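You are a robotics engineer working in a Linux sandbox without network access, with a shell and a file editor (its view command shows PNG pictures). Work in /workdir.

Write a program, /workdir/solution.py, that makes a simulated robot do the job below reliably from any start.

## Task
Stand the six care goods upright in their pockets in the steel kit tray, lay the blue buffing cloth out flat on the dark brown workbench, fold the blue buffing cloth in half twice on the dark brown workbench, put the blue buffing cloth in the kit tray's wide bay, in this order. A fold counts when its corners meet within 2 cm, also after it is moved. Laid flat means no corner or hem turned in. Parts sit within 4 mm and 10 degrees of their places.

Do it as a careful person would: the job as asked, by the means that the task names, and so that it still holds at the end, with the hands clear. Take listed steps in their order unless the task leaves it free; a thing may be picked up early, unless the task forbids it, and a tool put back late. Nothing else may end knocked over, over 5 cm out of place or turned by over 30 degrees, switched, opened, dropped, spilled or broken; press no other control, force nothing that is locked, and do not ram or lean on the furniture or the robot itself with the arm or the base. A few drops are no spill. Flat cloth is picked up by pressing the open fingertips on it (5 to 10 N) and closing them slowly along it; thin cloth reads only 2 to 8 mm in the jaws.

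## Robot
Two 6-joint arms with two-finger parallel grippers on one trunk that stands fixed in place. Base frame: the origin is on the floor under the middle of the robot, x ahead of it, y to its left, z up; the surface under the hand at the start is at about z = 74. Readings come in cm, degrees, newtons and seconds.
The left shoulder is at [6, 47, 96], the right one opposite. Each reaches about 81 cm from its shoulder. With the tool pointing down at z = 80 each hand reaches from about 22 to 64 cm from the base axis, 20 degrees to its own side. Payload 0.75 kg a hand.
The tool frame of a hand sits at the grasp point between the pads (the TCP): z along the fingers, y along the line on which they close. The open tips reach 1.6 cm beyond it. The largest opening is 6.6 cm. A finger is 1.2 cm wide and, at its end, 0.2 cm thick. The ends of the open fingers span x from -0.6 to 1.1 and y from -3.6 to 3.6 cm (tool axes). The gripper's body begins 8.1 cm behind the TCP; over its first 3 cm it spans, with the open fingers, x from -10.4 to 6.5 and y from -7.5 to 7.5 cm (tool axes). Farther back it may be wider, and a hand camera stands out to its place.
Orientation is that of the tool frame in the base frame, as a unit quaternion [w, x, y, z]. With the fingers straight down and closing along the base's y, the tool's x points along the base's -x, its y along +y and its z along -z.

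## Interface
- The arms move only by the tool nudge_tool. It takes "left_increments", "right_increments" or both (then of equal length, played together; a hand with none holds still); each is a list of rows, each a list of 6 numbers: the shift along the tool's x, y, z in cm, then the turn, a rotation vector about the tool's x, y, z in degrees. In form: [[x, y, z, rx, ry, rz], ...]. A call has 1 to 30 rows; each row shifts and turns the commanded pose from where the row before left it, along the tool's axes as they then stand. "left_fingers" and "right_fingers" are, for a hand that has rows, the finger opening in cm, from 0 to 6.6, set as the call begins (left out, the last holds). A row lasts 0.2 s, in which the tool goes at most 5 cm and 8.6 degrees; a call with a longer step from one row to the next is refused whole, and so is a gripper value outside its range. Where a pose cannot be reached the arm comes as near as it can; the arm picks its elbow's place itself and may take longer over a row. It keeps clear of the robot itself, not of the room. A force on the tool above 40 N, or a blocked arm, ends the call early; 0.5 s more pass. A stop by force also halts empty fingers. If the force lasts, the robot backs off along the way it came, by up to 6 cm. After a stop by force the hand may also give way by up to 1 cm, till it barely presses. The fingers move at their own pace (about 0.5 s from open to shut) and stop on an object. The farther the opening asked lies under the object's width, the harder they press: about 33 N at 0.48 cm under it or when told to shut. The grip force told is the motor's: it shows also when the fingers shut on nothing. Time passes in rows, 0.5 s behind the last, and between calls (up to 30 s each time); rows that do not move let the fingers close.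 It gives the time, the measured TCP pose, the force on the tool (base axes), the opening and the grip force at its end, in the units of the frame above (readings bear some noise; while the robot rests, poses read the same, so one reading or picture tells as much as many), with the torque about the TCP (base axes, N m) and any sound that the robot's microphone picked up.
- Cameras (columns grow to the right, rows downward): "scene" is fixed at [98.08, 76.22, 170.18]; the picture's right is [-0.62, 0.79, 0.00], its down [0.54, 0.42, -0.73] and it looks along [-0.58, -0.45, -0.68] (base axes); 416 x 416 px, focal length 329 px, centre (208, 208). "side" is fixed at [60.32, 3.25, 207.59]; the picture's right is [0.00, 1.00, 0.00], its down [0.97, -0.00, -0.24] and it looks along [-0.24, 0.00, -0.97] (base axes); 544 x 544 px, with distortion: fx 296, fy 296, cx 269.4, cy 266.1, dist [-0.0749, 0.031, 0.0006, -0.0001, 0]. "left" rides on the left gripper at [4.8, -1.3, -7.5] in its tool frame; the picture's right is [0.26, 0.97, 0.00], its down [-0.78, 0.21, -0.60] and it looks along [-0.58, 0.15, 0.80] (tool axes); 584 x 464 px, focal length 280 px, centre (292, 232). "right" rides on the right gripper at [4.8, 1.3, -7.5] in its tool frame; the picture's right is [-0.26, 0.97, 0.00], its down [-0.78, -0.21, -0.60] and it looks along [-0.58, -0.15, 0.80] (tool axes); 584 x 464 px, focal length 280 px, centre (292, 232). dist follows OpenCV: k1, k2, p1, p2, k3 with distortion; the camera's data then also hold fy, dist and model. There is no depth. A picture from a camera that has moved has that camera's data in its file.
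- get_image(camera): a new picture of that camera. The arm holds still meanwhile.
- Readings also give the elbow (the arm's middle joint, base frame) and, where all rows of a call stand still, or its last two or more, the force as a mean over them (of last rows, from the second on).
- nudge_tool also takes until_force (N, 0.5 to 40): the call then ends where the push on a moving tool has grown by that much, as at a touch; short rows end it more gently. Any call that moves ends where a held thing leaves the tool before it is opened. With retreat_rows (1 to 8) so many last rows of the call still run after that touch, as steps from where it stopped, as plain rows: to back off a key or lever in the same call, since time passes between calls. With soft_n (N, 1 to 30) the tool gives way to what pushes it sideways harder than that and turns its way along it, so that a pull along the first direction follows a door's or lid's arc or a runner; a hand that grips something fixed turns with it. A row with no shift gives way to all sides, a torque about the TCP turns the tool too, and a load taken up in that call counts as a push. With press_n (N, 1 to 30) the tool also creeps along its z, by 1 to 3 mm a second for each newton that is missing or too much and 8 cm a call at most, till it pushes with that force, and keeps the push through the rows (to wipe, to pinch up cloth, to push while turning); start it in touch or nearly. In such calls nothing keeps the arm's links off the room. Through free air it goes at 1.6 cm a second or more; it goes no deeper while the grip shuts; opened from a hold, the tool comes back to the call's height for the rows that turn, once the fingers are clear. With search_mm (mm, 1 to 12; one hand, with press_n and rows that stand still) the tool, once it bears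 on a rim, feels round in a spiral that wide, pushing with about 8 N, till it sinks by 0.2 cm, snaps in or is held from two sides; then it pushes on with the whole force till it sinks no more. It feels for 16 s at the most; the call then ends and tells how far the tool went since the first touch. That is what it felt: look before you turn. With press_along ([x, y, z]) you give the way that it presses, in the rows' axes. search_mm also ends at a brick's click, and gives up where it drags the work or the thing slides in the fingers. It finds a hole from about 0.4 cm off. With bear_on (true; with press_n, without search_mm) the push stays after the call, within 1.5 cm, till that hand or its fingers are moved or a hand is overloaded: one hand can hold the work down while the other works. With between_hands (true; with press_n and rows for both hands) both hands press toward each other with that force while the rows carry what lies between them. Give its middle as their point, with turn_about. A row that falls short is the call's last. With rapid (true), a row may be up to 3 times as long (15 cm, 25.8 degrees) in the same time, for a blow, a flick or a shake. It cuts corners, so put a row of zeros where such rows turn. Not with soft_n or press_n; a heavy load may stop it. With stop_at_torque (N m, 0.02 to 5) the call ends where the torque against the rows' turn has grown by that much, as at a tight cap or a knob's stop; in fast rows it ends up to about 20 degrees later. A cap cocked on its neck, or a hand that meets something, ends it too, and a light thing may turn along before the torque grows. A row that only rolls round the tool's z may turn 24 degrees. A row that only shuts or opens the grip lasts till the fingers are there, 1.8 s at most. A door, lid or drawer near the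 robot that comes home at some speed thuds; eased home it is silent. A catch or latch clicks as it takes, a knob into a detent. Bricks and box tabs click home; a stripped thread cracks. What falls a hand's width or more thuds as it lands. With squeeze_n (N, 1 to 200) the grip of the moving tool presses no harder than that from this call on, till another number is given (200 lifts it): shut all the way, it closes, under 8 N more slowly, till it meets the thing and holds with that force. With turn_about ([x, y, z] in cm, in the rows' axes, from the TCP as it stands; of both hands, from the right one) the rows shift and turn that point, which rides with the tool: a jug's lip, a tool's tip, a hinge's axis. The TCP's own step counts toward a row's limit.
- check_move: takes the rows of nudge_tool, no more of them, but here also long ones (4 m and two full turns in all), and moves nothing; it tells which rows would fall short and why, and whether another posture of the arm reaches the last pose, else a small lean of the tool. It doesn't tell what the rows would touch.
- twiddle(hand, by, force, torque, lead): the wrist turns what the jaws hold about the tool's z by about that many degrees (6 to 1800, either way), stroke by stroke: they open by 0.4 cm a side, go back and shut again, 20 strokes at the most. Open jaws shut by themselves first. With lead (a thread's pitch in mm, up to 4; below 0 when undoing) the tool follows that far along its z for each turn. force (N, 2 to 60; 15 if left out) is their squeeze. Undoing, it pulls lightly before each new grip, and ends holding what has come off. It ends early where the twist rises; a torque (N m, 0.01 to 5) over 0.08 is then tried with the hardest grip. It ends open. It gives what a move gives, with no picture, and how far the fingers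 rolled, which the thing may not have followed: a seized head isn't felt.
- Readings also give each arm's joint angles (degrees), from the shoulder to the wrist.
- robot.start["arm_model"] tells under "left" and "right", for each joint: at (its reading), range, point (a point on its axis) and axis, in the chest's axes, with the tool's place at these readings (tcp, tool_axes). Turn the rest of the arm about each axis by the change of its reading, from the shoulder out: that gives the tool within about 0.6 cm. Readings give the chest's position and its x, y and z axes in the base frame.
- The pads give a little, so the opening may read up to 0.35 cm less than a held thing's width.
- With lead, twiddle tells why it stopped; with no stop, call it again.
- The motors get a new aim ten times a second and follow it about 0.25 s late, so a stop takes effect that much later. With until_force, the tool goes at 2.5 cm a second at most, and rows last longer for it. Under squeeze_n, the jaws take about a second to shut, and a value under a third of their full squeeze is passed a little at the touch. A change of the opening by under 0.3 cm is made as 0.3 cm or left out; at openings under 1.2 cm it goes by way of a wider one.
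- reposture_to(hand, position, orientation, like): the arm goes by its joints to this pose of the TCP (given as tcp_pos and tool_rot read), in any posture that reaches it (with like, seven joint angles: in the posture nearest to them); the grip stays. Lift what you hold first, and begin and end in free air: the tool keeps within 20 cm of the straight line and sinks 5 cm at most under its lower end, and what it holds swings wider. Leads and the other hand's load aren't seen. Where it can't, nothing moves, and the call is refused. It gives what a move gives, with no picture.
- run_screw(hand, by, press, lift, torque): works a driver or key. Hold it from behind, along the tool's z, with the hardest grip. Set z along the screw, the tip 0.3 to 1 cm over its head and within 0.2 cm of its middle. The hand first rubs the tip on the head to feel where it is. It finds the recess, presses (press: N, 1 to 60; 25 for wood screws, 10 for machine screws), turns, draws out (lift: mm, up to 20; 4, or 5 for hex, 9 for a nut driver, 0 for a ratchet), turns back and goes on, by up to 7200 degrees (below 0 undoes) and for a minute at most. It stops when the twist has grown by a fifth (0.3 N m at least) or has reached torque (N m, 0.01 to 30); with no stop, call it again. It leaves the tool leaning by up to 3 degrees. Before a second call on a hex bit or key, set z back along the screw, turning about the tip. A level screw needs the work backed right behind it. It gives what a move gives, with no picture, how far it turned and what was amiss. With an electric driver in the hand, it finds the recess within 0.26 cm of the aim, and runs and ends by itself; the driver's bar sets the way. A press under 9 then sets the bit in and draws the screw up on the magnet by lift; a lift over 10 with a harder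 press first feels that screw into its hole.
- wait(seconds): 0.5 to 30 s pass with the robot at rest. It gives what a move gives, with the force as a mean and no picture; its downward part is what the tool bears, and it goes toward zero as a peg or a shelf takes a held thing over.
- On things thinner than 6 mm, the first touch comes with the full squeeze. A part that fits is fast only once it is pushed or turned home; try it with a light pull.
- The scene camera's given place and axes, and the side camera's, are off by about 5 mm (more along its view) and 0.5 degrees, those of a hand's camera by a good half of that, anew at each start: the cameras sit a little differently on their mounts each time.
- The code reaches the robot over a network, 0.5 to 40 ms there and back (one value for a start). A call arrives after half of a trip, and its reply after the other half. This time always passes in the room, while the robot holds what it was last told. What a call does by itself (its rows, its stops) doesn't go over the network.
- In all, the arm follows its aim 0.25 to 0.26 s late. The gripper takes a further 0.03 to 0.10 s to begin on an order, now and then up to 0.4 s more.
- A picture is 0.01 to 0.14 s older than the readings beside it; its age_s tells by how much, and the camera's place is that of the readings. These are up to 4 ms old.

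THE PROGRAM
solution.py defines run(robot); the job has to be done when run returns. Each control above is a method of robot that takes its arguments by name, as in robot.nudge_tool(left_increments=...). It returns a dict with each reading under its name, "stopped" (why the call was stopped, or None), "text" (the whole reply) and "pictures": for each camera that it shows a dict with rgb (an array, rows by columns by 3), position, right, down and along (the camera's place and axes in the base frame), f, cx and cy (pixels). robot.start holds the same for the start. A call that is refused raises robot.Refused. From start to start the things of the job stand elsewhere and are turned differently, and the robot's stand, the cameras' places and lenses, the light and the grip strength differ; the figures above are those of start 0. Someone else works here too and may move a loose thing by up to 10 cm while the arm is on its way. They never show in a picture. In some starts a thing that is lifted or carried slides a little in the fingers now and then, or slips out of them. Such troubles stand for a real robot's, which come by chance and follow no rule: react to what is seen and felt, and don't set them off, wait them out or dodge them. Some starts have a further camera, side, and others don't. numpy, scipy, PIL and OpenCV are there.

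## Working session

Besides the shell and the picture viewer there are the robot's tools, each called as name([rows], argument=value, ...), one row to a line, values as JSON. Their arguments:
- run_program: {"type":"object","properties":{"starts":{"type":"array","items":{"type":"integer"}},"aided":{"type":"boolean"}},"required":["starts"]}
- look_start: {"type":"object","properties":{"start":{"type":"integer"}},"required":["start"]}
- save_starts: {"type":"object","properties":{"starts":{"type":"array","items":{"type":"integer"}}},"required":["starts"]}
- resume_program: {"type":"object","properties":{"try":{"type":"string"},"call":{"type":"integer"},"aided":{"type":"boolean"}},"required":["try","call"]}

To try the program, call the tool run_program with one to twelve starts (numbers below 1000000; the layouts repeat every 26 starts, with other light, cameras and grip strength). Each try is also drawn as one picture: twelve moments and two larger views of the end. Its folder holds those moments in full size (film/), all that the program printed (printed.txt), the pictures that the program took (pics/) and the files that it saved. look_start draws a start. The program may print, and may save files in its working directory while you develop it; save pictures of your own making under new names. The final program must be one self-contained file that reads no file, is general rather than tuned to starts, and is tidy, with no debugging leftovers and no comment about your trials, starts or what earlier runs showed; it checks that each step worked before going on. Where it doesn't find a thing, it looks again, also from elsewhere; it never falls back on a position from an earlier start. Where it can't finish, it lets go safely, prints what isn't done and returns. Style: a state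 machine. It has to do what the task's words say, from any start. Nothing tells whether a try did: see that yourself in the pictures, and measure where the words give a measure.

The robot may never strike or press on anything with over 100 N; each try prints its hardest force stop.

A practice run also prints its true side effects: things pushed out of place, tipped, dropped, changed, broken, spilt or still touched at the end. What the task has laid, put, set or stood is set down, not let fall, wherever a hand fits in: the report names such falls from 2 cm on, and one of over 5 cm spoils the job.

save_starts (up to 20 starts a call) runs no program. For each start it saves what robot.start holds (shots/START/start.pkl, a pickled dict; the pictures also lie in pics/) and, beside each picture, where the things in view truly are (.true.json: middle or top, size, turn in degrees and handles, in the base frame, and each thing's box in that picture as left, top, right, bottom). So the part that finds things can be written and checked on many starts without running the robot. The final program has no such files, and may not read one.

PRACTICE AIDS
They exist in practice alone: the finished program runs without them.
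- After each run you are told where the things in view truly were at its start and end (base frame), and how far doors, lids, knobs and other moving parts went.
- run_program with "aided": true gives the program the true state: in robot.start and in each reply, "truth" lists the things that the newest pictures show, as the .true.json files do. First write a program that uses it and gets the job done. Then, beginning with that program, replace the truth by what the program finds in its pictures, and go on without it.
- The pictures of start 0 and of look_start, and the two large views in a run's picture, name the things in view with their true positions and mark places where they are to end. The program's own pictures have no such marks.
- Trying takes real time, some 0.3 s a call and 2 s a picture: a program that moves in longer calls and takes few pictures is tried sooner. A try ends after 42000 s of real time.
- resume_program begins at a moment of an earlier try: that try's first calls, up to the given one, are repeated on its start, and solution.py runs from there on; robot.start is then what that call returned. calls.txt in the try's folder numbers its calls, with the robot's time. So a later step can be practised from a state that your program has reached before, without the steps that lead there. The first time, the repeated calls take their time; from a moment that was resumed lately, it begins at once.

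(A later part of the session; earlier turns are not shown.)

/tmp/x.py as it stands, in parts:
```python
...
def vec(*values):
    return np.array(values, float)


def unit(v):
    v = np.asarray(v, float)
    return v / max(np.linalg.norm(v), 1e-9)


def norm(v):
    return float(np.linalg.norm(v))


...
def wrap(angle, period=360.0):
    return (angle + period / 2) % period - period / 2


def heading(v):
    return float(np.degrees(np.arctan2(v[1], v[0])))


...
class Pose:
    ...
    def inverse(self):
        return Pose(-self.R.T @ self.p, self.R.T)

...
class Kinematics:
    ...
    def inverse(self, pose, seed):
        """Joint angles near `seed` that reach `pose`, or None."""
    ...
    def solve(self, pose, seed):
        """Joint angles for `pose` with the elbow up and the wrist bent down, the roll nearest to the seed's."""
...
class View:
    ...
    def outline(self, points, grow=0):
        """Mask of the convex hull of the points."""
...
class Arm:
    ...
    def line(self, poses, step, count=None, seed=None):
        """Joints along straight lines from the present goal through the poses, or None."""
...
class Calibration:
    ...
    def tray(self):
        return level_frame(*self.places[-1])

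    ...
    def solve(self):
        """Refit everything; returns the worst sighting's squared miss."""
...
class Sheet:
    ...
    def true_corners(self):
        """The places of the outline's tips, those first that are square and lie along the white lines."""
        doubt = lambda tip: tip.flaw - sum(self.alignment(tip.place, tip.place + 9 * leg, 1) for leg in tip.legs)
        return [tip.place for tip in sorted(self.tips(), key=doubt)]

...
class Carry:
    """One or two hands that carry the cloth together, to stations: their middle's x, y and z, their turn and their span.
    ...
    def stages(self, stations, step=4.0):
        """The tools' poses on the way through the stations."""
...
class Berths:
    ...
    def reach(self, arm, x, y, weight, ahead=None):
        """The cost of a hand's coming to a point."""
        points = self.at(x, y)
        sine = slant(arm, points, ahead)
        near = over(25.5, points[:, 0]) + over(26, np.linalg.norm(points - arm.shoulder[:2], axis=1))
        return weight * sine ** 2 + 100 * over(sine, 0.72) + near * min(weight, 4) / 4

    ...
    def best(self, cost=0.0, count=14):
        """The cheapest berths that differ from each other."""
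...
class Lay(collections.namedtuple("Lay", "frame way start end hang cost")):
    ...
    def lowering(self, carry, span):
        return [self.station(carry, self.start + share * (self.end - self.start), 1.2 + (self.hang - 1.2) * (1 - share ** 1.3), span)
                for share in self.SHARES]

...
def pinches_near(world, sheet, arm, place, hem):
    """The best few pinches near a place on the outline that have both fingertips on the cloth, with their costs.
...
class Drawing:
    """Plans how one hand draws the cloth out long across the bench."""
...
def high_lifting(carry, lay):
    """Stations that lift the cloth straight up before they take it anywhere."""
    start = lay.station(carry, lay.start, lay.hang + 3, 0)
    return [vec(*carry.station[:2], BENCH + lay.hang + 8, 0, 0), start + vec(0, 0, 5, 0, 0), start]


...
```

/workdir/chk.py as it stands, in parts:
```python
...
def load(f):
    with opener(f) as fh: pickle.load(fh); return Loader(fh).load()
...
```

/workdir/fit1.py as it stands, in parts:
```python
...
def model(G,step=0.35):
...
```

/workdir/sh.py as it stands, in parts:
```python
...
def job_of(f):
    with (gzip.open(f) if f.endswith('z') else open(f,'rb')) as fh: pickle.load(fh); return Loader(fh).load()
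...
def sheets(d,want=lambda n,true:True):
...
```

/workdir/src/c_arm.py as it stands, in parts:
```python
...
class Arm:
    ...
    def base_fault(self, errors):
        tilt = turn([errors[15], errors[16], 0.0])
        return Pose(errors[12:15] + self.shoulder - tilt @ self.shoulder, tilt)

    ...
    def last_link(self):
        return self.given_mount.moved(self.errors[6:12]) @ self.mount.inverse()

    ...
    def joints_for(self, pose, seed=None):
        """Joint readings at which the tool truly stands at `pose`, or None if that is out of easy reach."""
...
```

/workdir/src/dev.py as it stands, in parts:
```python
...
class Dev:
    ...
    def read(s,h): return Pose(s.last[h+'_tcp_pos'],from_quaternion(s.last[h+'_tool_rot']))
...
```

View /workdir/v/a.jpg

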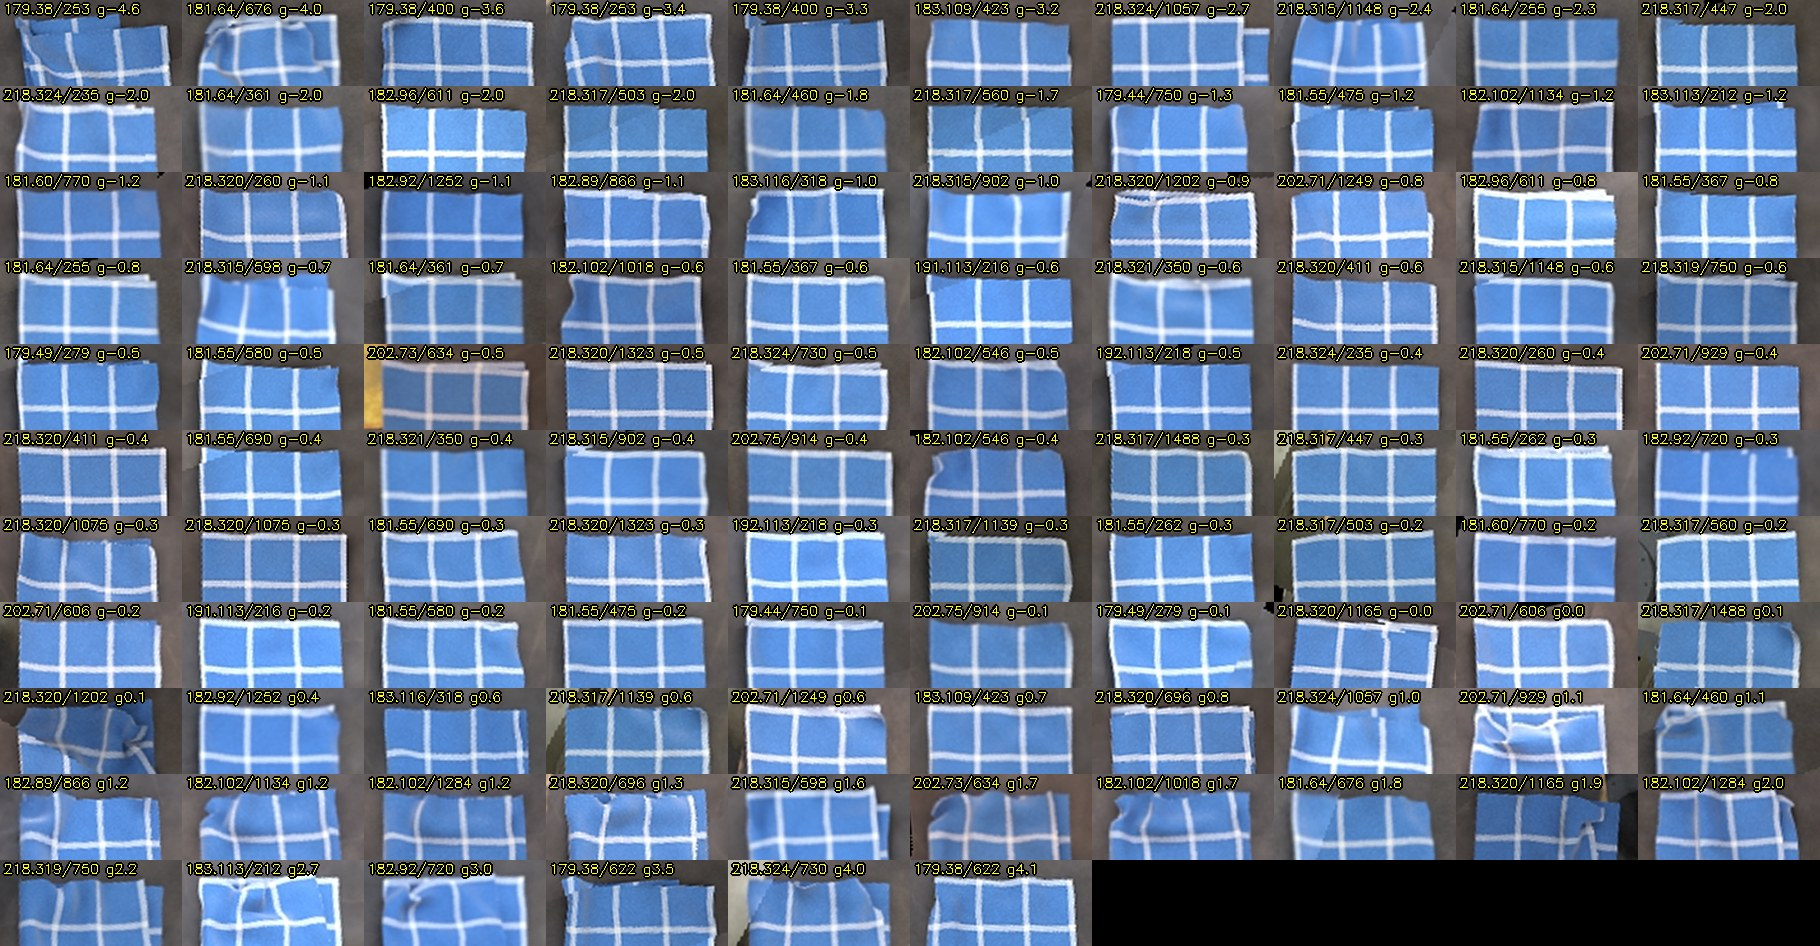

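```bash
cd /workdir && grep -H "LAYERS \(laid\|patted\|after\|bay\)" runs/{19[3-9],20[0-3],20[5-9],21[0-7]}_*/out.txt | grep true | sed 's/runs.//; s/_start/./; s/.out.txt:/ /; s/ [0-9]*s\]/]/; s/LAYERS //; s/  */ /g; s/ top .*//; s/true \[0, 1, 2, 3\] //' | cut -c1-150 | head -60; sed -n '/^def folding_over/,/^def plan_first_fold/p' src/i_lay.py; sed -n '/^def stowing/,$p' src/i_lay.py
```

```text
193.113 [244] laid est [2.1 0.7] 2.2 | end [-0. 0.1 0.8 2.1] side [0.5 0.3 0.3 0.9] z [0.2 0.5 0.8 0.8] max 2.2
194.113 [241] laid est [2.3 1. ] 2.5 | end [-0. 0.1 0.2 2.5] side [0.6 0.3 0.7 1.2] z [0.2 0.5 0.7 0.8] max 2.7
194.113 [255] patted est [2.6 0.7] 2.7 | end [0. 0.3 0.2 2.7] side [0.4 0.2 0.5 1. ] z [0.1 0.5 0.7 0.8] max 2.8
195.113 [241] laid est [ 1.5 -0.2] 1.5 | end [ 0.2 0.3 -0.2 1. ] side [1. 0.7 0.2 0.1] z [0.1 0.5 0.8 0.8] max 1.4
196.113 [243] laid est [1.5 1.1] 1.9 | end [-0.2 0.1 0.3 1.3] side [0.7 0.4 0.5 1.5] z [0.2 0.5 0.6 1.2] max 1.9
197.113 [242] laid est [ 0.5 -0.4] 0.6 | end [-0.1 0.1 -0. 14.8] side [ 0.9 0.6 0.3 -3.4] z [0.2 0.5 0.9 0.1] max 15.4
198.113 [242] laid est [0.9 0.8] 1.2 | end [0.2 0.4 0. 0.7] side [1. 0.7 0.3 1.1] z [0.1 0.4 0.7 0.7] max 1.1
199.113 [242] laid est [ 1.4 -0.1] 1.4 | end [ 0.1 0.3 -0.1 0.9] side [0.9 0.6 0.2 0.5] z [0.2 0.4 0.7 0.7] max 1.0
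200.113 [241] laid est [1.1 0.5] 1.2 | end [-0. 0.1 -0.1 0.6] side [1.1 0.8 0.3 1. ] z [0.2 0.4 0.7 0.7] max 0.9
201.113 [243] laid est [1.5 0.9] 1.8 | end [0.8 0.9 0. 1.2] side [0.9 0.6 0.3 1.4] z [0.1 0.5 0.7 0.9] max 1.7
201.113 [257] patted est [1.5 0.9] 1.8 | end [0.8 0.9 0. 1.4] side [0.9 0.6 0.3 1.2] z [0.1 0.5 0.8 0.9] max 1.6
201.113 [292] laid est [1.3 0.7] 1.5 | end [ 0.9 0.9 -0. 1.1] side [ 0.1 0.1 -0. 0.8] z [0.6 0.9 1.1 1.3] max 1.4
201.113 [307] patted est [1.3 0.7] 1.5 | end [1. 1. 0.1 1.2] side [ 0.1 -0. -0.1 0.5] z [0.6 0.9 1.2 1.2] max 1.3
202.71 [630] laid est [0.1 1.4] 1.4 | end [ 0. 16.6 1.1 1.9] side [ 1.7 -1. 0.9 0.8] z [0.9 0.5 0.4 1.1] max 16.8
202.71 [1274] laid est [1.3 1.2] 1.8 | end [0.3 1.5 0.7 2.5] side [1.1 1.7 1.7 3.3] z [0.1 1.5 2.1 2.5] max 4.0
202.71 [1288] patted est [1.6 0.7] 1.7 | end [0.1 1. 0.2 1.6] side [1.2 1.1 1.7 2.1] z [0.1 1.1 1. 1.8] max 2.4
202.71 [1325] laid est [1.1 1.8] 2.1 | end [0.4 1.4 0.1 1.8] side [0.8 0.2 1.2 1.8] z [0.6 3. 2.8 3.7] max 3.6
202.71 [1344] patted est [1.7 1.6] 2.4 | end [0.8 1.3 0.3 1.6] side [0.2 0.1 1. 1.5] z [0.6 1.7 1.2 2.2] max 2.2
202.73 [660] laid est [1.3 1.5] 2.0 | end [-0.1 1. 0.5 0.5] side [1.4 2. 0.5 1.7] z [0.5 0.6 0.1 0.3] max 1.7
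202.73 [675] patted est [1. 0.7] 1.2 | end [-0.1 1.1 0.5 0.5] side [1.2 1.1 0.5 1.3] z [0.7 0.8 0.1 0.5] max 1.2
202.73 [704] laid est [1. 0.1] 1.0 | end [-0.5 0.8 18.1 -0.4] side [ 0.9 0.3 10. 1.7] z [0.7 0.7 0.5 0.5] max 20.7
202.75 [940] laid est [0.9 1.3] 1.6 | end [-0.2 0.6 0.6 0.8] side [1.2 1.6 0.7 0.3] z [0.7 1.3 0.2 1.1] max 1.4
202.75 [959] patted est [1.1 0.5] 1.3 | end [-0. 1.1 0.7 0.8] side [1.1 0.9 0.8 0.2] z [0.5 1.2 0.1 0.8] max 1.3
202.75 [995] laid est [ 1. -0.] 1.0 | end [-0.1 1. 0.7 0.1] side [0.6 0.3 0.6 0.7] z [0.8 1.7 0.5 0.7] max 1.5
203.113 [256] laid est [0.9 0.4] 1.0 | end [ 0.7 0.7 -0.2 0.3] side [0.9 0.7 0.4 0.9] z [0.2 0.4 0.6 0.7] max 1.1
203.113 [270] patted est [0.7 0.2] 0.7 | end [0.8 0.9 0. 0.6] side [0.8 0.6 0.2 0.5] z [0.1 0.4 0.7 0.8] max 1.2
203.113 [305] laid est [1. 0.3] 1.0 | end [0.9 0.8 0.1 0.6] side [ 0.4 0.2 -0. 0.2] z [0.6 0.9 1.1 1.3] max 1.1
203.113 [320] patted est [0.9 0.3] 0.9 | end [0.9 0.9 0.1 0.7] side [ 0.4 0.2 -0.1 0.1] z [0.6 0.8 1.1 1.2] max 1.0
def folding_over(grip, corner):
    """The poses that roll a strip's raised end over and draw it onto the corner at the other end, and those that leave it.

    The hand stays so low that the cloth to either side of it stands up instead of flopping over."""
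    along = unit(corner - grip.corner)
    side = unit(grip.side - along * (grip.side @ along))
    half = norm(corner - grip.corner) / 2
    crease, run = corner - grip.inset * side - half * along, half - grip.depth + V.get("over", -0.1)
    stations = ((-0.46, 5.5, -25), (0, 5.0, -22), (0.44, 4.7, -22), (0.82, 3.7, -22), (0.97, 2.6, -27), (1, 1.2, -40))
    beyond = crease + (run + 3.3) * along
    return ([grip.pose(crease + share * run * along + height * UP, roll) for share, height, roll in stations],
            [grip.pose(beyond + 2.8 * UP, -28), grip.pose(beyond + 10 * UP, -10)])


def plan_second_fold(world, arm, corners, side):
    """The grip with which the right hand folds a strip from one open corner onto the other, or None."""
    sizes = (7.7, 1.55, 3.3, ((3.4, 3.6, 38), (5.9, 5.2, 5)))
    for grip, joints in face_grips(world, [arm], corners[0], unit(corners[1] - corners[0]), side, sizes, (0, 10, -10)):
        if passage(world, joints, [[pose] for pose in itertools.chain([grip.shut()], grip.raising(), *folding_over(grip, corners[1]))]):
            return grip
    return None


def plan_first_fold(world, arms, sheet):
def stowing(grip, way, roll):
    """The poses that carry the folded cloth to the tray's bay, lay it in and leave it.

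    The far end lands first and trails. At the last the hand swerves, so that the loose corners trail too and cannot tuck under."""
    tray = grip.world.tray
    spin = wrap(heading(way * tray.R[:, 1]) - heading(grip.inward))
    inward, side = about_z(spin) @ grip.inward, about_z(spin) @ grip.side
    hem = tray.apply((BAY, 0, FLOOR)) - 8.7 * inward + (7.3 - grip.inset) * side
    at = lambda behind, aside, height, lean=roll: grip.pose(hem + (grip.depth + behind) * inward + aside * side + height * UP, lean, spin)
    stations = ((21, -3.6, 21), (19, -3.0, 18.7), (15, -1.6, 15.5), (11, -0.2, 12), (6.5, 1.4, 8.3), (3, 2.1, 5), (1.2, 1.5, 3.2), (0.3, 0.6, 2), (0, 0, 1.3))
    high = grip.hem + 30 * UP + 8 * grip.way
    across = flat(at(*stations[0]).apply(FINGERTIP) - high)
    carrying = [grip.pose(grip.hem + 15 * UP + 7 * grip.way, 35)]
    carrying += [grip.pose(high + share * across, 35, share * spin) for share in np.linspace(0, 1, 7)]
    return Stowing(spin, carrying, [at(*station) for station in stations], [at(-1.5, 0, 3), at(-2.6, 0, 5.5, 0.8 * roll), at(-2.6, 0, 12, 0.3 * roll)])


def plan_stowing_cloth(world, arms, corner, inward, side, inset=5.5):
    """The left hand's grip on the folded cloth and how it takes it to the bay, or None."""
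    for grip, joints in face_grips(world, arms, corner, inward, side, (inset, 2.25, 2.6, ((4.5, 6.0, 45),)), (0, 12)):
        for roll, way in itertools.product((35, 27, 19), sorted((1, -1), key=lambda way: -way * world.tray.R[:, 1] @ inward)):
            plan = stowing(grip, way, roll)
            poses = [grip.shut()] + grip.raising() + plan.carrying + plan.laying + plan.leaving
            if passage(world, joints, [[pose] for pose in poses], 0.1, 1.4):
                P('  way', way, 'roll', roll)
                return grip, plan
    return None


def plan_dragging(world, arms, corner, inward, side):
    """How a hand, bearing on the folded cloth's middle, slides it to where it can be taken: the pinches on the way, or None."""
    arm_of = lambda along, across: along * QUARTER[1] / 2 * inward + across * QUARTER[0] / 2 * side
    middle, (left, right) = corner + arm_of(1, -1), arms
    berths = Berths(world, *QUARTER, 0.0)
    turns = wrap(berths.yaw - 90 - heading(inward))
    wrist = np.linalg.norm(berths.at(0, QUARTER[1] / 2 + 14) - left.shoulder[:2], axis=1)
    berths.keep_clear((-9, 0, 9), QUARTER[1] / 2 + vec(10, 15.5), 2.0)
    cost = 0.1 * over(wrist, 50) ** 2 + 0.1 * over(30, wrist) ** 2 + berths.reach(right, 0, -3, 6.0) + 1e3 * (berths.way < 0)
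    for lay in berths.best(cost + np.hypot(berths.x - middle[0], berths.y - middle[1]) / 10 + np.abs(turns) / 60, 20):
        shift, spin = lay.frame.p - middle, wrap(heading(-lay.frame.R[:, 1]) - heading(inward))
        shares = np.linspace(0, 1, int(max(norm(shift), abs(spin) / 6)) + 3)
        swept = [middle + share * shift + about_z(share * spin) @ arm_of(*signs) for share in shares for signs in itertools.product((-1, 0, 1), repeat=2)]
        room = on_chart(world.room, np.array(swept))
        if room.min() >= min(room[:9].min(), 1.0) - 0.4 \
                and plan_stowing_cloth(world, arms, lay.frame.p + about_z(spin) @ (corner - middle), about_z(spin) @ inward, about_z(spin) @ side):
            for arm, yaw in itertools.product((right, left), heading(inward) + vec(0, 180, 90, -90)):
                pinches = [Pinch(world, arm, middle + share * shift, yaw + share * spin) for share in shares]
                if continuous(pinches) and np.isfinite(pinches[0].cost):
                    return pinches
    return None
```

```bash
cd /workdir && grep -n "def viewpoints" -A22 src/c_arm.py; python3 - <<'E'
import pickle,numpy as np
np.set_printoptions(precision=2,suppress=True)
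last=None
for e in pickle.load(open('ds/r218.cs','rb')):
    if last is None or np.abs(e['eye']-last).max()>0.08: print(e['run'][4:],e['eye'],end='; ')
    last=e['eye']
E
```

```text
113:    def viewpoints(self, point, distances, clear=85.0):
114-        """Joints at which the camera looks at a point from behind the fingers, the nearest and steepest first."""
115-        outward = heading(point - self.shoulder)
116-        for distance, yaw, lean in itertools.product(distances, (0, -50, 50, -100, 100), (0, 12, 24, -15)):
117-            R = pointing_down(outward + yaw, lean)
118-            tool = Pose(point - R @ self.mount.apply(distance * unit((0, -0.28, 1))), R)
119-            q = self.joints_for(tool, np.zeros(6))
120-            if q is not None and tool.apply(GRIPPER)[:, 2].min() > clear and tool.p[0] > 22:
121-                yield q
122-
123-    # sag and friction
124-
125-    def loads(self, q):
126-        """Rough gravity torque on each joint."""
127-        tool, points, axes = self.model.chain(q)
128-        masses = ((0.8, (points[1] + points[2]) / 2, 1), (0.6, (points[2] + points[4]) / 2, 2),
129-                  (0.9, points[4] + (tool.p - points[4]) * 0.42 - tool.R[:, 0], 5))
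130-        torque = np.zeros(6)
131-        for mass, centre, last in masses:
132-            lever = np.cross(centre - points[:last + 1], UP)
133-            torque[:last + 1] -= 0.0981 * mass * (lever * axes[:last + 1]).sum(1)
134-        return torque
135-
315/904 [0.21 0.2 ]; 315/914 [0.06 0.21]; 315/1150 [0.2  0.23]; 315/1160 [0.26 0.23]; 315/1184 [0.26 0.3 ]; 317/449 [0.15 0.25]; 317/458 [0.05 0.21]; 317/505 [0.  0.1]; 317/513 [0.04 0.22]; 317/562 [0.   0.09]; 317/571 [0.04 0.21]; 317/600 [0.01 0.08]; 317/1141 [0.11 0.28]; 317/1178 [0.01 0.23]; 317/1490 [-0.05  0.1 ]; 319/752 [0.22 0.15]; 319/762 [0.04 0.21]; 320/262 [0.25 0.05]; 320/270 [0.24 0.26]; 320/413 [0.24 0.05]; 320/421 [0.21 0.25]; 320/698 [0.02 0.19]; 320/708 [0.22 0.22]; 320/1077 [0.2  0.05]; 320/1087 [0.21 0.24]; 320/1325 [0.23 0.05]; 320/1335 [0.2  0.24]; 321/352 [0.22 0.05]; 321/362 [0.22 0.22]; 321/394 [ 0.21 -0.02]; 321/474 [0.01 0.22]; 324/237 [0.22 0.06]; 324/245 [0.03 0.08]; 324/275 [ 0.21 -0.01]; 324/355 [0.18 0.23]; 324/732 [0.21 0.18]; 
```

```bash
cd /workdir && cat > f1.py <<'E'
import sys,glob,re,numpy as np
for d in sorted(sum((glob.glob('runs/%s_*'%r) for r in sys.argv[1:]),[])):
    flat=None; miss={}; f1=None; cen=[]
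    for l in open(d+'/out.txt',errors='ignore'):
        if 'STATE groom' in l: miss={}
        m=re.search(r'CORNER (\w+) .*missing (\S+) \| c(\d) in (\S+) z (\S+)',l)
        if m: miss.setdefault(int(m[3]),[]).append('%.1f/%s'%(float(m[2]),m[5]))
        if 'FOLD1' in l: f1=l.split()[0][1:]+' w'+l.split()[-3]; cen=[]
        if 'TROUBLE' in l: f1=None
        m=re.search(r'TRUE decide open (\S+) top (\S+) (\[\[.*\]\])',l)
        if m:
            c=np.array(eval(m[3]))
            if f1:
                face='+' if np.cross(flat[1]-flat[0],flat[3]-flat[0])[2]>0 else '-'; L=(0,1) if c[0,1]>c[2,1] else (2,3); R=(2,3) if L==(0,1) else (0,1)
                print(d[5:].replace('_start','.'),f1,face,'z',flat[:,2],'c1',miss.get(1,[''])[-1],'c3',miss.get(3,[''])[-1],'-> L%d %.1f R %.1f'%(L[1],np.linalg.norm(c[L[0]]-c[L[1]]),np.linalg.norm(c[R[0]]-c[R[1]])),'z',c[:,2],'top',m[2])
            f1=None; flat=c
E
python3 f1.py 181 182 183 202 218
```

```text
181.55 229 wheld - z [0.1 0.1 0.8 0.9] c1  c3  -> L1 0.9 R 1.2 z [0.4 0.4 1.1 0.1] top 75.6
181.55 333 wheld - z [0.1 0.1 0.7 0.9] c1  c3  -> L1 0.6 R 0.9 z [0.1 0.1 0.6 0.1] top 75.6
181.55 444 wheld - z [0.1 0.1 0.1 0.8] c1  c3  -> L1 0.7 R 1.3 z [0.1 0.1 0.3 0.1] top 75.6
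181.55 543 wheld - z [0.1 0.1 0.8 0.9] c1  c3  -> L1 0.4 R 1.2 z [0.2 0.2 1.2 0.1] top 75.5
181.55 656 wheld - z [0.1 0.1 0.1 1. ] c1  c3  -> L1 0.3 R 0.5 z [0.3 0.3 0.4 0.1] top 75.5
181.60 735 wheld - z [0.2 0.9 0.2 0.9] c1  c3  -> L1 1.3 R 1.2 z [0.5 1.6 0.1 0.1] top 75.6
181.64 221 wheld + z [1.5 0.1 0.6 1. ] c1  c3  -> L3 3.1 R 1.1 z [0.1 0.1 0.7 0.1] top 75.4
181.64 329 wheld + z [0.4 0.1 0.1 1.7] c1  c3  -> L3 2.8 R 1.0 z [0.1 0.1 0.1 0.1] top 75.6
181.64 429 wheld + z [0.4 0.1 0.1 1.4] c1  c3  -> L3 2.3 R 2.3 z [0.1 0.3 0.1 0.1] top 75.9
181.64 644 wheld + z [0.1 0.1 0.1 1.1] c1  c3  -> L3 2.0 R 4.4 z [0.8 0.4 0.1 0.1] top 76.3
181.70 419 wheld + z [0.3 1.3 0.1 0.1] c1  c3  -> L3 6.7 R 1.7 z [0.1 1.5 0.1 0.4] top 76.2
182.102 515 w1 + z [0.3 0.1 0.1 0.1] c1  c3  -> L1 1.0 R 1.8 z [0.1 0.1 0.3 0.1] top 76.5
182.102 989 w1 + z [0.4 1.4 0.1 0.1] c1  c3  -> L3 1.7 R 1.6 z [1.3 0.5 0.1 0.4] top 76.8
182.102 1106 w1 + z [0.5 1.5 1.1 0.6] c1  c3  -> L3 1.3 R 3.5 z [0.8 1.  0.6 0.9] top 76.7
182.102 1255 w1 + z [1.  1.5 0.1 0.4] c1  c3  -> L3 1.2 R 2.7 z [1.5 0.1 0.9 0.8] top 76.7
182.89 838 w-1 - z [0.4 0.3 1.5 1.2] c1  c3  -> L3 2.0 R 1.4 z [0.9 0.1 0.2 1.7] top 75.7
182.92 692 w-1 - z [0.3 0.2 0.1 1.2] c1  c3  -> L1 3.0 R 1.1 z [0.3 0.4 0.4 0.1] top 75.9
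182.92 1225 w-1 - z [0.1 1.4 0.1 1.3] c1  c3  -> L1 1.4 R 1.4 z [0.8 1.6 0.9 0.1] top 75.6
182.96 581 w-1 - z [0.1 0.4 0.2 1.5] c1  c3  -> L1 1.2 R 2.6 z [0.1 0.4 0.7 0.1] top 75.4
183.109 392 w1 + z [1.  0.8 0.1 0.8] c1  c3  -> L1 0.9 R 4.3 z [0.1 0.6 0.1 0.2] top 75.2
183.113 185 w-1 - z [0.2 0.2 0.1 0.3] c1  c3  -> L1 2.7 R 1.5 z [0.2 0.3 0.1 0.1] top 75.9
183.116 289 w1 + z [0.5 0.1 0.1 0.6] c1  c3  -> L3 0.9 R 1.0 z [0.8 0.6 0.1 0.6] top 76.4
202.71 578 w-1 - z [ 0.1 -1.5  0.1  1.2] c1  c3  -> L3 1.1 R 0.6 z [0.1 0.1 0.4 1.1] top 75.4
202.71 894 w1 + z [0.1 0.1 0.4 0.1] c1  c3  -> L1 2.3 R 0.5 z [0.1 0.4 0.9 0.6] top 76.8
202.71 1212 w-1 - z [0.5 1.5 0.1 1.2] c1  c3  -> L1 2.6 R 2.2 z [0.1 2.  0.4 0.1] top 76.0
202.73 601 w1 + z [0.2 0.1 0.2 1.3] c1  c3  -> L3 2.1 R 1.0 z [0.2 0.2 0.1 1.4] top 76.1
202.75 882 w1 + z [0.7 0.7 0.6 1.6] c1  c3  -> L3 1.6 R 1.1 z [1.1 0.1 0.4 1.9] top 75.9
218.315 562 w1 + z [0.9 0.3 1.5 0.1] c1 1.0/0.3 c3 0.2/0.1 -> L3 2.0 R 2.4 z [0.9 0.5 0.1 0.2] top 76.8
218.315 865 w-1 - z [0.1 1.  0.1 0.5] c1 0.7/1.0 c3 0.6/0.4 -> L3 1.2 R 0.4 z [0.1 0.1 0.5 1.2] top 75.6
218.315 1110 w-1 - z [0.1 0.1 0.1 0.4] c1 0.4/0.1 c3 0.2/0.4 -> L3 2.4 R 0.6 z [0.1 0.1 0.2 0.1] top 76.4
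218.317 413 w-1 - z [0.1 0.4 0.3 1.8] c1 0.3/0.4 c3 0.6/1.7 -> L1 0.5 R 2.6 z [0.6 0.9 0.3 0.1] top 75.2
218.317 1102 w-1 - z [0.1 0.4 0.7 1.8] c1 0.6/0.5 c3 0.5/1.8 -> L3 2.5 R 0.4 z [0.3 0.1 0.1 2.1] top 76.1
218.317 1445 w-1 - z [0.1 0.6 0.9 1.9] c1 0.6/0.7 c3 0.7/1.9 -> L3 2.8 R 0.4 z [0.1 0.1 0.1 2.2] top 76.2
218.319 721 w-1 - z [1.5 0.5 0.2 0.5] c1 0.5/0.5 c3 0.5/0.6 -> L3 2.3 R 2.2 z [1.8 0.1 0.3 0.7] top 75.8
218.320 230 w1 + z [0.1 0.1 0.1 0.1] c1 0.4/0.1 c3 1.1/0.1 -> L3 1.3 R 0.4 z [0.2 0.1 0.1 0.1] top 75.7
218.320 376 w1 + z [0.1 0.1 0.1 0.1] c1 0.7/0.1 c3 0.5/0.1 -> L3 0.6 R 0.5 z [0.3 0.1 0.1 0.1] top 75.6
218.320 660 w-1 - z [0.4 1.2 0.1 0.2] c1 0.4/1.2 c3 0.5/0.2 -> L3 1.5 R 1.2 z [0.9 0.1 0.1 0.3] top 75.7
218.320 1039 w1 + z [0.1 0.1 0.3 0.1] c1 0.5/0.1 c3 0.9/0.1 -> L3 1.0 R 0.4 z [0.7 0.5 0.1 0.1] top 75.6
218.320 1279 w1 + z [0.1 0.1 0.1 0.1] c1 0.7/0.1 c3 0.1/0.1 -> L3 0.5 R 0.6 z [0.6 0.5 0.1 0.2] top 75.4
218.321 313 w1 + z [0.1 0.5 0.5 0.9] c1 0.5/1.2 c3 0.5/0.9 -> L1 0.6 R 0.7 z [0.9 1.1 0.7 0.1] top 75.5
218.324 196 w1 + z [0.4 0.1 0.1 0.4] c1 0.8/0.1 c3 0.5/0.5 -> L1 2.1 R 0.7 z [0.1 0.1 0.3 0.1] top 76.7
218.324 698 w-1 - z [0.3 0.2 0.3 0.1] c1 0.2/0.8 c3 0.2/0.1 -> L3 4.4 R 1.0 z [0.5 0.1 0.3 0.3] top 75.8
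218.324 1019 w1 + z [ 0.1  0.1  0.1 -0.5] c1 0.5/0.1 c3 1.1/-0.5 -> L3 2.9 R 3.0 z [0.3 0.1 0.6 0.4] top 75.8
```

```bash
cd /workdir
cat > /tmp/t.py <<'E'
exec(open('sh.py').read())
d='218_start321'; job=job_of('runs/%s/ck_448.pkz'%d); s=next(sheets(d,lambda n,t:n>=488)); w=job.world; L=job.left
D=Drawing(w,job.arms); mid=s.outline.mean(0); print(s.n,mid,w.tray.p)
for place in s.true_corners()+[mid]:
    near=s.outline[np.linalg.norm(s.outline-place,axis=1)<10]; inward=unit((near-place).sum(0)+mid-place+vec(.01,0,0))
    ps=pinches_near(w,s,L,place,inward)[:3]; print(place[:2].round(1),[(round(p.yaw),round(p.joints[5])) for c,p in ps])
    for c,p in ps[:1]:
        carry=Carry([p],p.point+20*inward); b=D.berths; cost=b.reach(L,b.start,0,1.0)+b.reach(L,b.end,0,6.0,b.left); spin=wrap(b.yaw+90*(b.way-1)-heading(carry.line))
        for lay in list(b.best(cost+np.abs(spin)/120,8))[:2]:
            st=high_lifting(carry,lay)+lay.lowering(carry,0); q=p.joints
            for i,(pose,) in enumerate(carry.stages(st,6.0)):
                path=L.line([pose],3.0,seed=q)
                if path is None or any(q[4]<10 or abs(q[5])>172 for q in path): print('   fail',i,pose.p.round(0),None if path is None else path[-1].round(0),q.round(0),'to',st[2].round(0)); break
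                q=path[-1]
E
python3 /tmp/t.py
```

```text
Traceback (most recent call last):
  File "/tmp/t.py", line 2, in <module>
    d='218_start321'; job=job_of('runs/%s/ck_448.pkz'%d); s=next(sheets(d,lambda n,t:n>=488)); w=job.world; L=job.left
                          ~~~~~~^^^^^^^^^^^^^^^^^^^^^^^^
  File "<string>", line 8, in job_of
FileNotFoundError: [Errno 2] No such file or directory: 'runs/218_start321/ck_448.pkz'
```

```bash
cd /workdir && f=$(ls -t runs/218_start321/ck_* | head -1); sed -i "s#'runs/%s/ck_448.pkz'%d#'$(ls runs/218_start321/ck_4*.pkz | tail -1)'#; s/n>=488/n>=487/" /tmp/t.py; python3 /tmp/t.py 2>&1 | cut -c1-200
```

```text
488 [38.03 27.75 74.  ] [38.05 30.33  0.  ]
[49.  34.6] []
[28.1 19.9] [(-86, -40), (4, 49), (94, 139)]
   fail 15 [ 33. -18. 117.] None [  66.   26.   52.   -1.   39. -160.] to [  34.  -24.  112. -175.    0.]
   fail 15 [ 33. -19. 117.] None [  66.   27.   53.   -1.   34. -155.] to [  34.  -25.  112. -169.    0.]
[48.1 19.8] []
[28.4 36.2] [(-75, -23), (-30, 1), (105, 156)]
   fail 16 [ 33. -22. 118.] None [ 67.  31.  50.  -1.  29. -74.] to [ 34. -24. 112. -74.   0.]
   fail 16 [ 33. -24. 118.] None [ 67.  34.  43.  -1.  32. -68.] to [ 34. -25. 112. -68.   0.]
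[38.  27.8] [(-11, 19), (11, 41), (79, 109)]
   fail 13 [ 34.  -7. 118.] None [ 59.  18.  52.   0.  68. 154.] to [ 34. -24. 112. 178.   0.]
   fail 16 [ 33. -23. 117.] None [  67.   37.   39.   -1.   34. -103.] to [  34.  -25.  112. -176.    0.]
```

```bash
cd /workdir && sed -n '/def joints_for/,/def viewpoints/p' src/c_arm.py; sed -n '/^class Berths/,/^class Lay/p' src/i_lay.py
```

```text
    def joints_for(self, pose, seed=None):
        """Joint readings at which the tool truly stands at `pose`, or None if that is out of easy reach."""
        plain = self.base_fault(self.errors).inverse() @ pose @ self.last_link().inverse()
        q = self.model.solve(plain, (self.goal if seed is None else seed) + self.errors[:6])
        if q is None:
            return None
        q = q - self.errors[:6]
        low, high = self.model.limits.T + np.outer((1, -1), self.JOINT_MARGIN)
        easy = (q > low).all() and (q < high).all() and q[2] > 18 and q[4] > 8 and abs(q[3]) < 110 + 1.5 * np.clip(q[4] - 15, 0, 17)
        return q if easy else None

    def viewpoints(self, point, distances, clear=85.0):
class Berths:
    """The places and headings at which a shape might be laid on the bench, each with its cost.

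    In a berth's frame y runs along the shape, to the left, and the hands lay it along x, moving the `way` given by a sign."""

    def __init__(self, world, depth, length, hang, yaw=0.0):
        grid = np.meshgrid(np.arange(28, 62, 1.5), np.arange(-40, 36, 1.5), yaw + np.arange(-36, 37, 6.0), (1, -1), (7.5, 4.0))
        self.x, self.y, self.yaw, self.way, self.drag = (values.ravel() for values in grid)
        self.world, self.depth, self.hang = world, depth, hang
        self.ahead = np.column_stack([np.cos(np.radians(self.yaw)), np.sin(np.radians(self.yaw))])
        self.left = self.ahead[:, ::-1] * (-1, 1)
        self.end = self.way * (depth / 2 - 1.6)
        self.start = self.end - self.way * (hang + self.drag)
        self.cost = ((self.yaw - yaw) / 40) ** 2 + (7.5 - self.drag) / 3
        across = np.linspace(-length / 2, length / 2, 9)
        room = np.min([on_chart(world.room, self.at(x, y)) for x in np.linspace(-depth / 2, depth / 2, 5) for y in across], 0)
        self.cost += 0.4 * over(4.0, room) ** 2 + 1e3 * (room < 0.8)
        self.keep_clear([self.start - 2 * self.way], across, 2.0)
        for place in world.cramped:
            self.cost += 2 * np.exp(-(np.hypot(self.x - place[0], self.y - place[1]) / 4) ** 2)

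    def at(self, x, y):
        return np.column_stack([self.x, self.y]) + self.ahead * np.reshape(x, (-1, 1)) + self.left * np.reshape(y, (-1, 1))

    def keep_clear(self, xs, ys, margin):
        """Charge for points that come near to what stands on the bench."""
        gap = np.min([on_chart(self.world.to_any, self.at(x, y)) for x in xs for y in ys], 0)
        self.cost += 0.5 * over(margin + 1.5, gap) ** 2 + 1e3 * (gap < margin - 1.5)

    def mind_bin(self, x, y):
        """Charge for a hand at a point whose body may come near to the bin."""
        self.cost += 0.25 * over(12.5, on_chart(self.world.to_bin, self.at(x, y))) ** 2

    def reach(self, arm, x, y, weight, ahead=None):
        """The cost of a hand's coming to a point."""
        points = self.at(x, y)
        sine = slant(arm, points, ahead)
        near = over(25.5, points[:, 0]) + over(26, np.linalg.norm(points - arm.shoulder[:2], axis=1))
        return weight * sine ** 2 + 100 * over(sine, 0.72) + near * min(weight, 4) / 4

    def carried_by(self, arms, span, weight):
        for arm in arms:
            y = arm.sign * span / 2
            self.cost += self.reach(arm, self.start, y, 1.0) + self.reach(arm, self.end, y, weight)
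            self.mind_bin(self.end, y)

    def best(self, cost=0.0, count=14):
        """The cheapest berths that differ from each other."""
        cost = self.cost + cost
        for _ in range(count):
            i = cost.argmin()
            if cost[i] > 200:
                return
            frame = Pose(vec(self.x[i], self.y[i], BENCH), about_z(self.yaw[i]))
            yield Lay(frame, self.way[i], self.start[i], self.end[i], self.hang, cost[i])
            near = np.hypot(self.x - self.x[i], self.y - self.y[i]) + np.abs(self.yaw - self.yaw[i]) / 4 < 2.9
            cost = np.where(near & (self.way == self.way[i]), np.inf, cost)


class Lay(collections.namedtuple("Lay", "frame way start end hang cost")):
```

```bash
cd /workdir && cat sim.py | cut -c1-260; grep -n "^def slant" -A10 src/i_lay.py; grep -n "JOINT_MARGIN =" src/c_arm.py
```

```text
# offline run of the cloth states: exact arms, drawn pictures, scripted cloth
import sys,os,json,glob,traceback,types
args=sys.argv[1:]; os.makedirs('/tmp/sim%d'%os.getpid(),exist_ok=True); os.chdir('/tmp/sim%d'%os.getpid())
for _f in sorted(glob.glob('/workdir/src/[a-z]_*.py'))+['/workdir/src/dev3.py']: exec(compile(open(_f).read(),_f,'exec'))
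Chart.polygon=lambda self,points:cv2.fillPoly(np.zeros(self.shape,np.uint8),[np.round(self.cells(points)*16).astype(np.int32)],1,shift=4)
class Fake: start={}; Refused=KeyError
Spy(Fake()); KEEP.clear(); VERBOSE='-v' in args; LINES=[]
def P(*a):
    t=' '.join(map(str,a))
    if VERBOSE or t.startswith(('FOLD','STOW','DRAG',' plan','PULL','TROUBLE','  why','END','BAY')): print(t[:230])
SHOW=lambda j:None; EXTRA=lambda *a:None
def truth(n):
    th={}
    for f in glob.glob('/workdir/shots/%d/pics/*.true.json'%n):
        for t in json.load(open(f))['things']: th[t['name']]=t
    return th
TEX=Chart((0,-120),(110,90),0.2); S=types.SimpleNamespace()
def rect(frame,a,b): return frame.apply(np.array([(-a,-b,0),(a,-b,0),(a,b,0),(-a,b,0)])/2)
def paint():
    im=np.full(TEX.shape+(3,),(150,150,135),np.uint8); T=Pose(S.table,np.eye(3))
    for poly,col in ((rect(T,72,158),(59,55,54)),(rect(T.shifted(vec(25,-9.2,0)),36,27.5),(170,100,60)),(rect(T.shifted(vec(-3,-38,0)),15,15),(150,135,50)),(rect(S.tray,26.8,24.6),(170,170,170)),(S.cloth,(55,85,130))):
        im[TEX.polygon(poly)>0]=col
    S.im=im
def picture(self,cam):
    a=self.left if cam=='left' else self.right; pose=a.camera_at(a.q)[0]; SPY[0].n+=1
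    pic=dict(rgb=np.zeros((464,584,3),np.uint8),position=pose.p,right=pose.R[:,0],down=pose.R[:,1],along=pose.R[:,2],f=280,cx=292,cy=232)
    pts=vec(25,-20,BENCH+0.2)+np.array([(0,0,0),(1,0,0),(1,1,0),(0,1,0)])*5; K=np.array([[280,0,291.5],[0,280,231.5],[0,0,1]])
    H=K@pose.R.T@np.column_stack([vec(0.2,0,0),vec(0,0.2,0),vec(*TEX.low,BENCH+0.2)-pose.p])
    pic['rgb']=cv2.warpPerspective(S.im,H,(584,464)); return View(pic)
def send(self,rows,fingers=None,**o):
    SPY[0].n+=1; SPY[0].clock+=0.5+0.2*max(map(len,rows.values()))
    for a,r in rows.items():
        assert all(norm(x[:3])<=5 and norm(x[3:])<=8.6 for x in r),('row too long',max(norm(x[:3]) for x in r),max(norm(x[3:]) for x in r))
        a.q=a.goal.copy()
        if fingers is not None: a.opening=max(fingers,0.37)
    g=arms_apart({a:a.q for a in self.arms})
    if g<1: print('ARMS MEET %.1f'%g)
Body.send=send; Body.picture=picture; Body.wait=lambda s,t:None; Arm.learn_give=lambda s,m:None; Job.locate_tray=lambda s:(s.body.park(s.right),s.body.travel(s.left,next(s.left.viewpoints(s.world.tray.apply([0,0,FOAM]),(28,33,38),87))))
_expect=ClothJob.expect
def expect(s,lay,*a): S.lay=lay; _expect(s,lay,*a)
ClothJob.expect=expect
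_let=Hands.let_go
def let_go(s,carry,o):
    _let(s,carry,o); l=S.lay; w=l.way
    if l.hang==26:
        S.cloth=rect(l.frame,WIDTH,LENGTH); S.hems+=1
        if S.hems==1:
            a,b=WIDTH/2,LENGTH/2; S.cloth=l.frame.apply(np.array([(-a,-b,0),(a-4,-b,0),(a,4-b,0),(a,b-4,0),(a-4,b,0),(-a,b,0)])*vec(w,1,1))
    elif l.hang==14.5: S.cloth=rect(l.frame,WIDTH/2,LENGTH)
    elif l.hang==22: S.cloth=l.frame.apply(np.array([(11.7,24.2,0),(-11.7,6.55,0),(-6.6,0,0),(-11.7,-6.55,0),(11.7,-24.2,0)])*vec(w,1,1))
    else: S.cloth=l.frame.apply(np.array([(21,0,0),(5,11,0),(-23,0,0),(5,-11,0)])*vec(w,1,1))
    paint()
Hands.let_go=let_go
_att=ClothJob.attempt
ClothJob.attempt=lambda s,w,l:_att(s,w,min(l,5))
World.chart_rim=lambda s,v:setattr(s,'to_bin',s.to_bin+1.5)
Sheet.alignment=lambda s,a,b,p=4:0.8
Hands.stretch=lambda s,c,step,most:most-2.7
_ld=Hands.lay_down
def lay_down(s,arm,*a):
    _ld(s,arm,*a)
    S.cloth=rect(S.lay.frame@Pose((0,LENGTH/4,0),np.eye(3)),WIDTH/2,LENGTH/2) if arm.side=='right' else rect(S.tray@Pose((BAY,0,BENCH),np.eye(3)),WIDTH/2,LENGTH/2); paint()
Hands.lay_down=lay_down
Sheet.layers=lambda s,c,*a:Layers(c,c,np.zeros(2),False); FaceGrip.left_behind=lambda *a:False; hem_ahead=lambda *a:None; Sheet.to_middle=lambda *a:np.zeros(3); LAYERS=lambda *a:None
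Sheet.creased_on_line=lambda *a:True
Sheet.turned_in=lambda s,c,w:(c,((s.outline-c)@unit(w.sum(0))).min())
LOG.append({}); OPT.clear(); Body.look=_look
_dr=ClothJob.drag
def drag(s):
    e0=s.expected.mean(0); o=s.open_end.copy(); r=_dr(s)
    if r==s.inspect: S.cloth=s.expected.mean(0)+(S.cloth-e0)@about_z(heading(s.open_end)-heading(o)).T; paint()
    return r
ClothJob.drag=drag
TABLES={(55,-35.5):(4,6,7,10,11,13,14,16,17,22,25),(60,-30.5):(0,1,2,20),(60,-20.5):(9,),(60,-10.5):(3,8,12,15,18,19,21,23),(65,-10.5):(5,),(50,-40.5):(24,)}
V['way']=int(os.environ.get('W',-1))
for n in [int(a) for a in args if a!='-v']:
    S.hems=0; th=truth(n); t=th['steel kit tray']; S.tray=level_frame(*t['centre'][:2],t['yaw']).shifted(vec(0,float(os.environ.get('D',0)),0)); S.table=next(vec(*k,BENCH) for k,v in TABLES.items() if n in v)
    S.cloth=np.array(th['blue buffing cloth']['corners']); m=S.cloth.mean(0); S.cloth=m+(S.cloth-m)*1.1; paint()
    with open('/workdir/runs/014_start1/ck_277.pkl','rb') as fh: pickle.load(fh); job=Loader(fh).load()
    job.calibration=types.SimpleNamespace(touch=lambda *a:None); w=job.world; w.cramped=[]; w.move_tray(S.tray); pts=BENCH_CHART.points(BENCH); col=sample(S.im,TEX.cells(pts))
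    w.bare=col[...,0]==59; w.to_bin=distance_chart((col[...,0]==170)&(col[...,1]==100))-2.5; w.to_cloth=distance_chart(col[...,2]==130)
    print('== layout',n,'tray',S.tray.p[:2],round(t['yaw']),'table',S.table[:2]); SPY[0].n=SPY[0].clock=0; t0=time.time()
    c=ClothJob(job)
    try: c.run(c.chart_bench); print('END',c.done,dict(c.attempts),'calls',SPY[0].n,'sim %.0f'%SPY[0].clock,'cpu %.0f'%(time.time()-t0))
    except Exception: print(traceback.format_exc()[-900:])
5:def slant(arm, points, ahead=None):
6-    """Roughly the sine of the lean with which a hand reaches points on the bench, leaning outward or along `ahead`."""
7-    reach = points[..., :2] - arm.shoulder[:2]
8-    distance = np.linalg.norm(reach, axis=-1)
9-    along = distance if ahead is None else np.abs((reach * ahead[..., :2]).sum(-1))
10-    spare = 55.0 ** 2 - distance ** 2 + along ** 2
11-    return np.maximum(along - np.sqrt(np.abs(spare)) * np.sign(spare), 0) / 21.6
12-
13-
14-class Berths:
15-    """The places and headings at which a shape might be laid on the bench, each with its cost.
48:    JOINT_MARGIN = vec(5, 0.7, 5, 5, 5, 5)
```

```bash
cd /workdir && sed -n '/    def line(/,/^    def [a-z]*(self.*$/p' src/c_arm.py | head -5; grep -n "def line" -A18 src/c_arm.py | cut -d- -f2-; cat >> /tmp/t.py <<'E'
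print(L.model.limits.T); print(L.joints_for(pose,q), L.model.solve(L.base_fault(L.errors).inverse()@pose@L.last_link().inverse(),q))
E
python3 /tmp/t.py | tail -3
```

```text
    def line(self, poses, step, count=None, seed=None):
        """Joints along straight lines from the present goal through the poses, or None."""
        q = self.goal if seed is None else seed
        here, joints = self.tool_at(q), []
        for pose in poses:
167:    def line(self, poses, step, count=None, seed=None):
        """Joints along straight lines from the present goal through the poses, or None."""
        q = self.goal if seed is None else seed
        here, joints = self.tool_at(q), []
        for pose in poses:
            pieces = count or self.pieces(here, pose, step)
            for share in np.arange(1, pieces + 1) / pieces:
                q, before = self.joints_for(here.toward(pose, share), q), q
                if q is None or np.abs(q - before).max() > 40:
                    return None
                joints.append(q)
            here = pose
        return joints

    @staticmethod
    def pieces(here, there, step):
        twist = here.twist_to(there)
        return max(1, int(np.ceil(max(norm(twist[:3]) / step, norm(twist[3:]) / min(7.0, 3.5 * step)))))

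[[-175. -104.    2. -175. -105. -175.]
 [ 175.   70.  178.  175.  126.  175.]]
None None
```

```bash
cd /workdir && cat > gr.py <<'E'
import sys,glob,re,numpy as np,os
for d in sorted(sum((glob.glob('runs/%s_*'%r) for r in sys.argv[1:]),[])):
    miss={}; out=[]; wipe=None; last=''
    for l in open(d+'/out.txt',errors='ignore'):
        if 'STATE groom' in l: miss={}
        if 'STATE wipe' in l: wipe=last
        m=re.search(r'share (\S+) even (\S+) (\S+)',l)
        if m:
            last='%s/%.1f'%(m[1][1:],min(float(m[2]),float(m[3])))
            if wipe: out.append('WIPE %s>%s'%(wipe,last)); wipe=None
        m=re.search(r'CORNER (\w+) .*missing (\S+) \| c(\d) in (\S+) z (\S+)',l)
        if m: miss.setdefault(int(m[3]),[]).append('%s%.1f(%s,%s)'%(m[1][:2]*(m[1]!='seen'),float(m[2]),m[4],m[5]))
        if 'TRUE groomed' in l: out+=['%s c%d %s'%(l.split()[0][1:],k,'>'.join(v)) for k,v in miss.items() if len(v)>1 or os.environ.get('ALL')]
    if out: print(d[-3:],'; '.join(out))
E
python3 gr.py 218; grep -h "TRUE groomed" runs/218_*/out.txt | wc -l
```

```text
315 302 c0 2.3(3.8,0.1)>sw2.3(3.8,0.1)>sm1.5(2.8,0.1); WIPE .82/0.2>.94/0.7; 553 c1 1.0(1.5,0.3)>sw1.0(1.5,0.3); WIPE .96/0.4>.95/0.9; 856 c1 0.9(-0.3,1.0)>sw0.7(-0.3,1.0)
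317 243 c3 3.0(5.5,0.2)>sw3.0(5.6,0.3)>sm2.7(4.8,0.1); 406 c3 1.4(1.2,2.5)>sw0.6(0.0,1.7); 981 c3 1.7(2.8,0.1)>sw1.7(2.8,0.1)>sm1.5(2.4,0.1); 981 c1 1.2(2.4,0.3)>sw1.2(2.5,0.2)>sm0.8(2.5,0.1); 1094 c3 1.1(2.4,1.5)>sw0.5(1.5,1.8); 1438 c0 1.2(2.7,0.1)>sw1.1(2.6,0.1); 1438 c3 1.4(2.6,1.7)>sw0.7(1.6,1.9)
318 WIPE .86/-0.3>.80/-0.7; 578 c1 3.0(5.5,0.1)>sw3.0(5.5,0.1)>sm3.4(6.3,0.1); WIPE .88/0.5>.89/0.7; WIPE .82/-0.3>.84/0.2; WIPE .90/0.2>.93/0.5; WIPE .82/0.5>.78/0.5
319 250 c2 1.6(3.4,0.1)>sw1.6(3.4,0.1)>sm1.6(3.4,0.1); WIPE .97/0.3>.98/0.9; WIPE .90/0.1>.91/0.5
320 224 c3 1.3(1.6,0.1)>sw1.1(1.5,0.1); 543 c3 1.1(2.0,0.1)>sw0.8(1.8,0.1); 543 c1 1.4(1.8,0.1)>sw1.4(2.4,0.1)>sm1.4(2.4,0.1); 651 c1 1.1(1.3,1.3)>sw0.4(0.2,1.2); 932 c3 2.5(2.8,1.3)>sw2.0(2.3,1.3)>sm1.3(1.4,1.1); 1032 c3 1.2(0.5,0.1)>sw0.9(0.2,0.1); 1270 c3 1.0(0.8,0.1)>sw0.1(-0.0,0.1)
321 305 c3 0.9(1.8,1.2)>sw0.5(1.0,0.9); 305 c0 2.3(3.4,0.1)>sw2.3(2.7,0.1)>sm1.1(2.5,0.1)
324 WIPE .88/-0.1>.82/0.0; WIPE .96/-0.1>.94/0.8; 691 c3 1.7(2.3,0.1)>sw0.2(3.0,0.1); 910 c3 2.1(1.5,0.1)>sw2.1(1.5,0.1)>sm2.3(1.6,0.1); 1012 c3 1.9(1.2,1.5)>sw1.1(0.2,-0.5); WIPE .94/-0.4>.87/-0.4; 1339 c3 1.7(1.8,0.8)>sw2.5(1.3,-2.5)>sm2.2(1.4,-2.5)
25
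```

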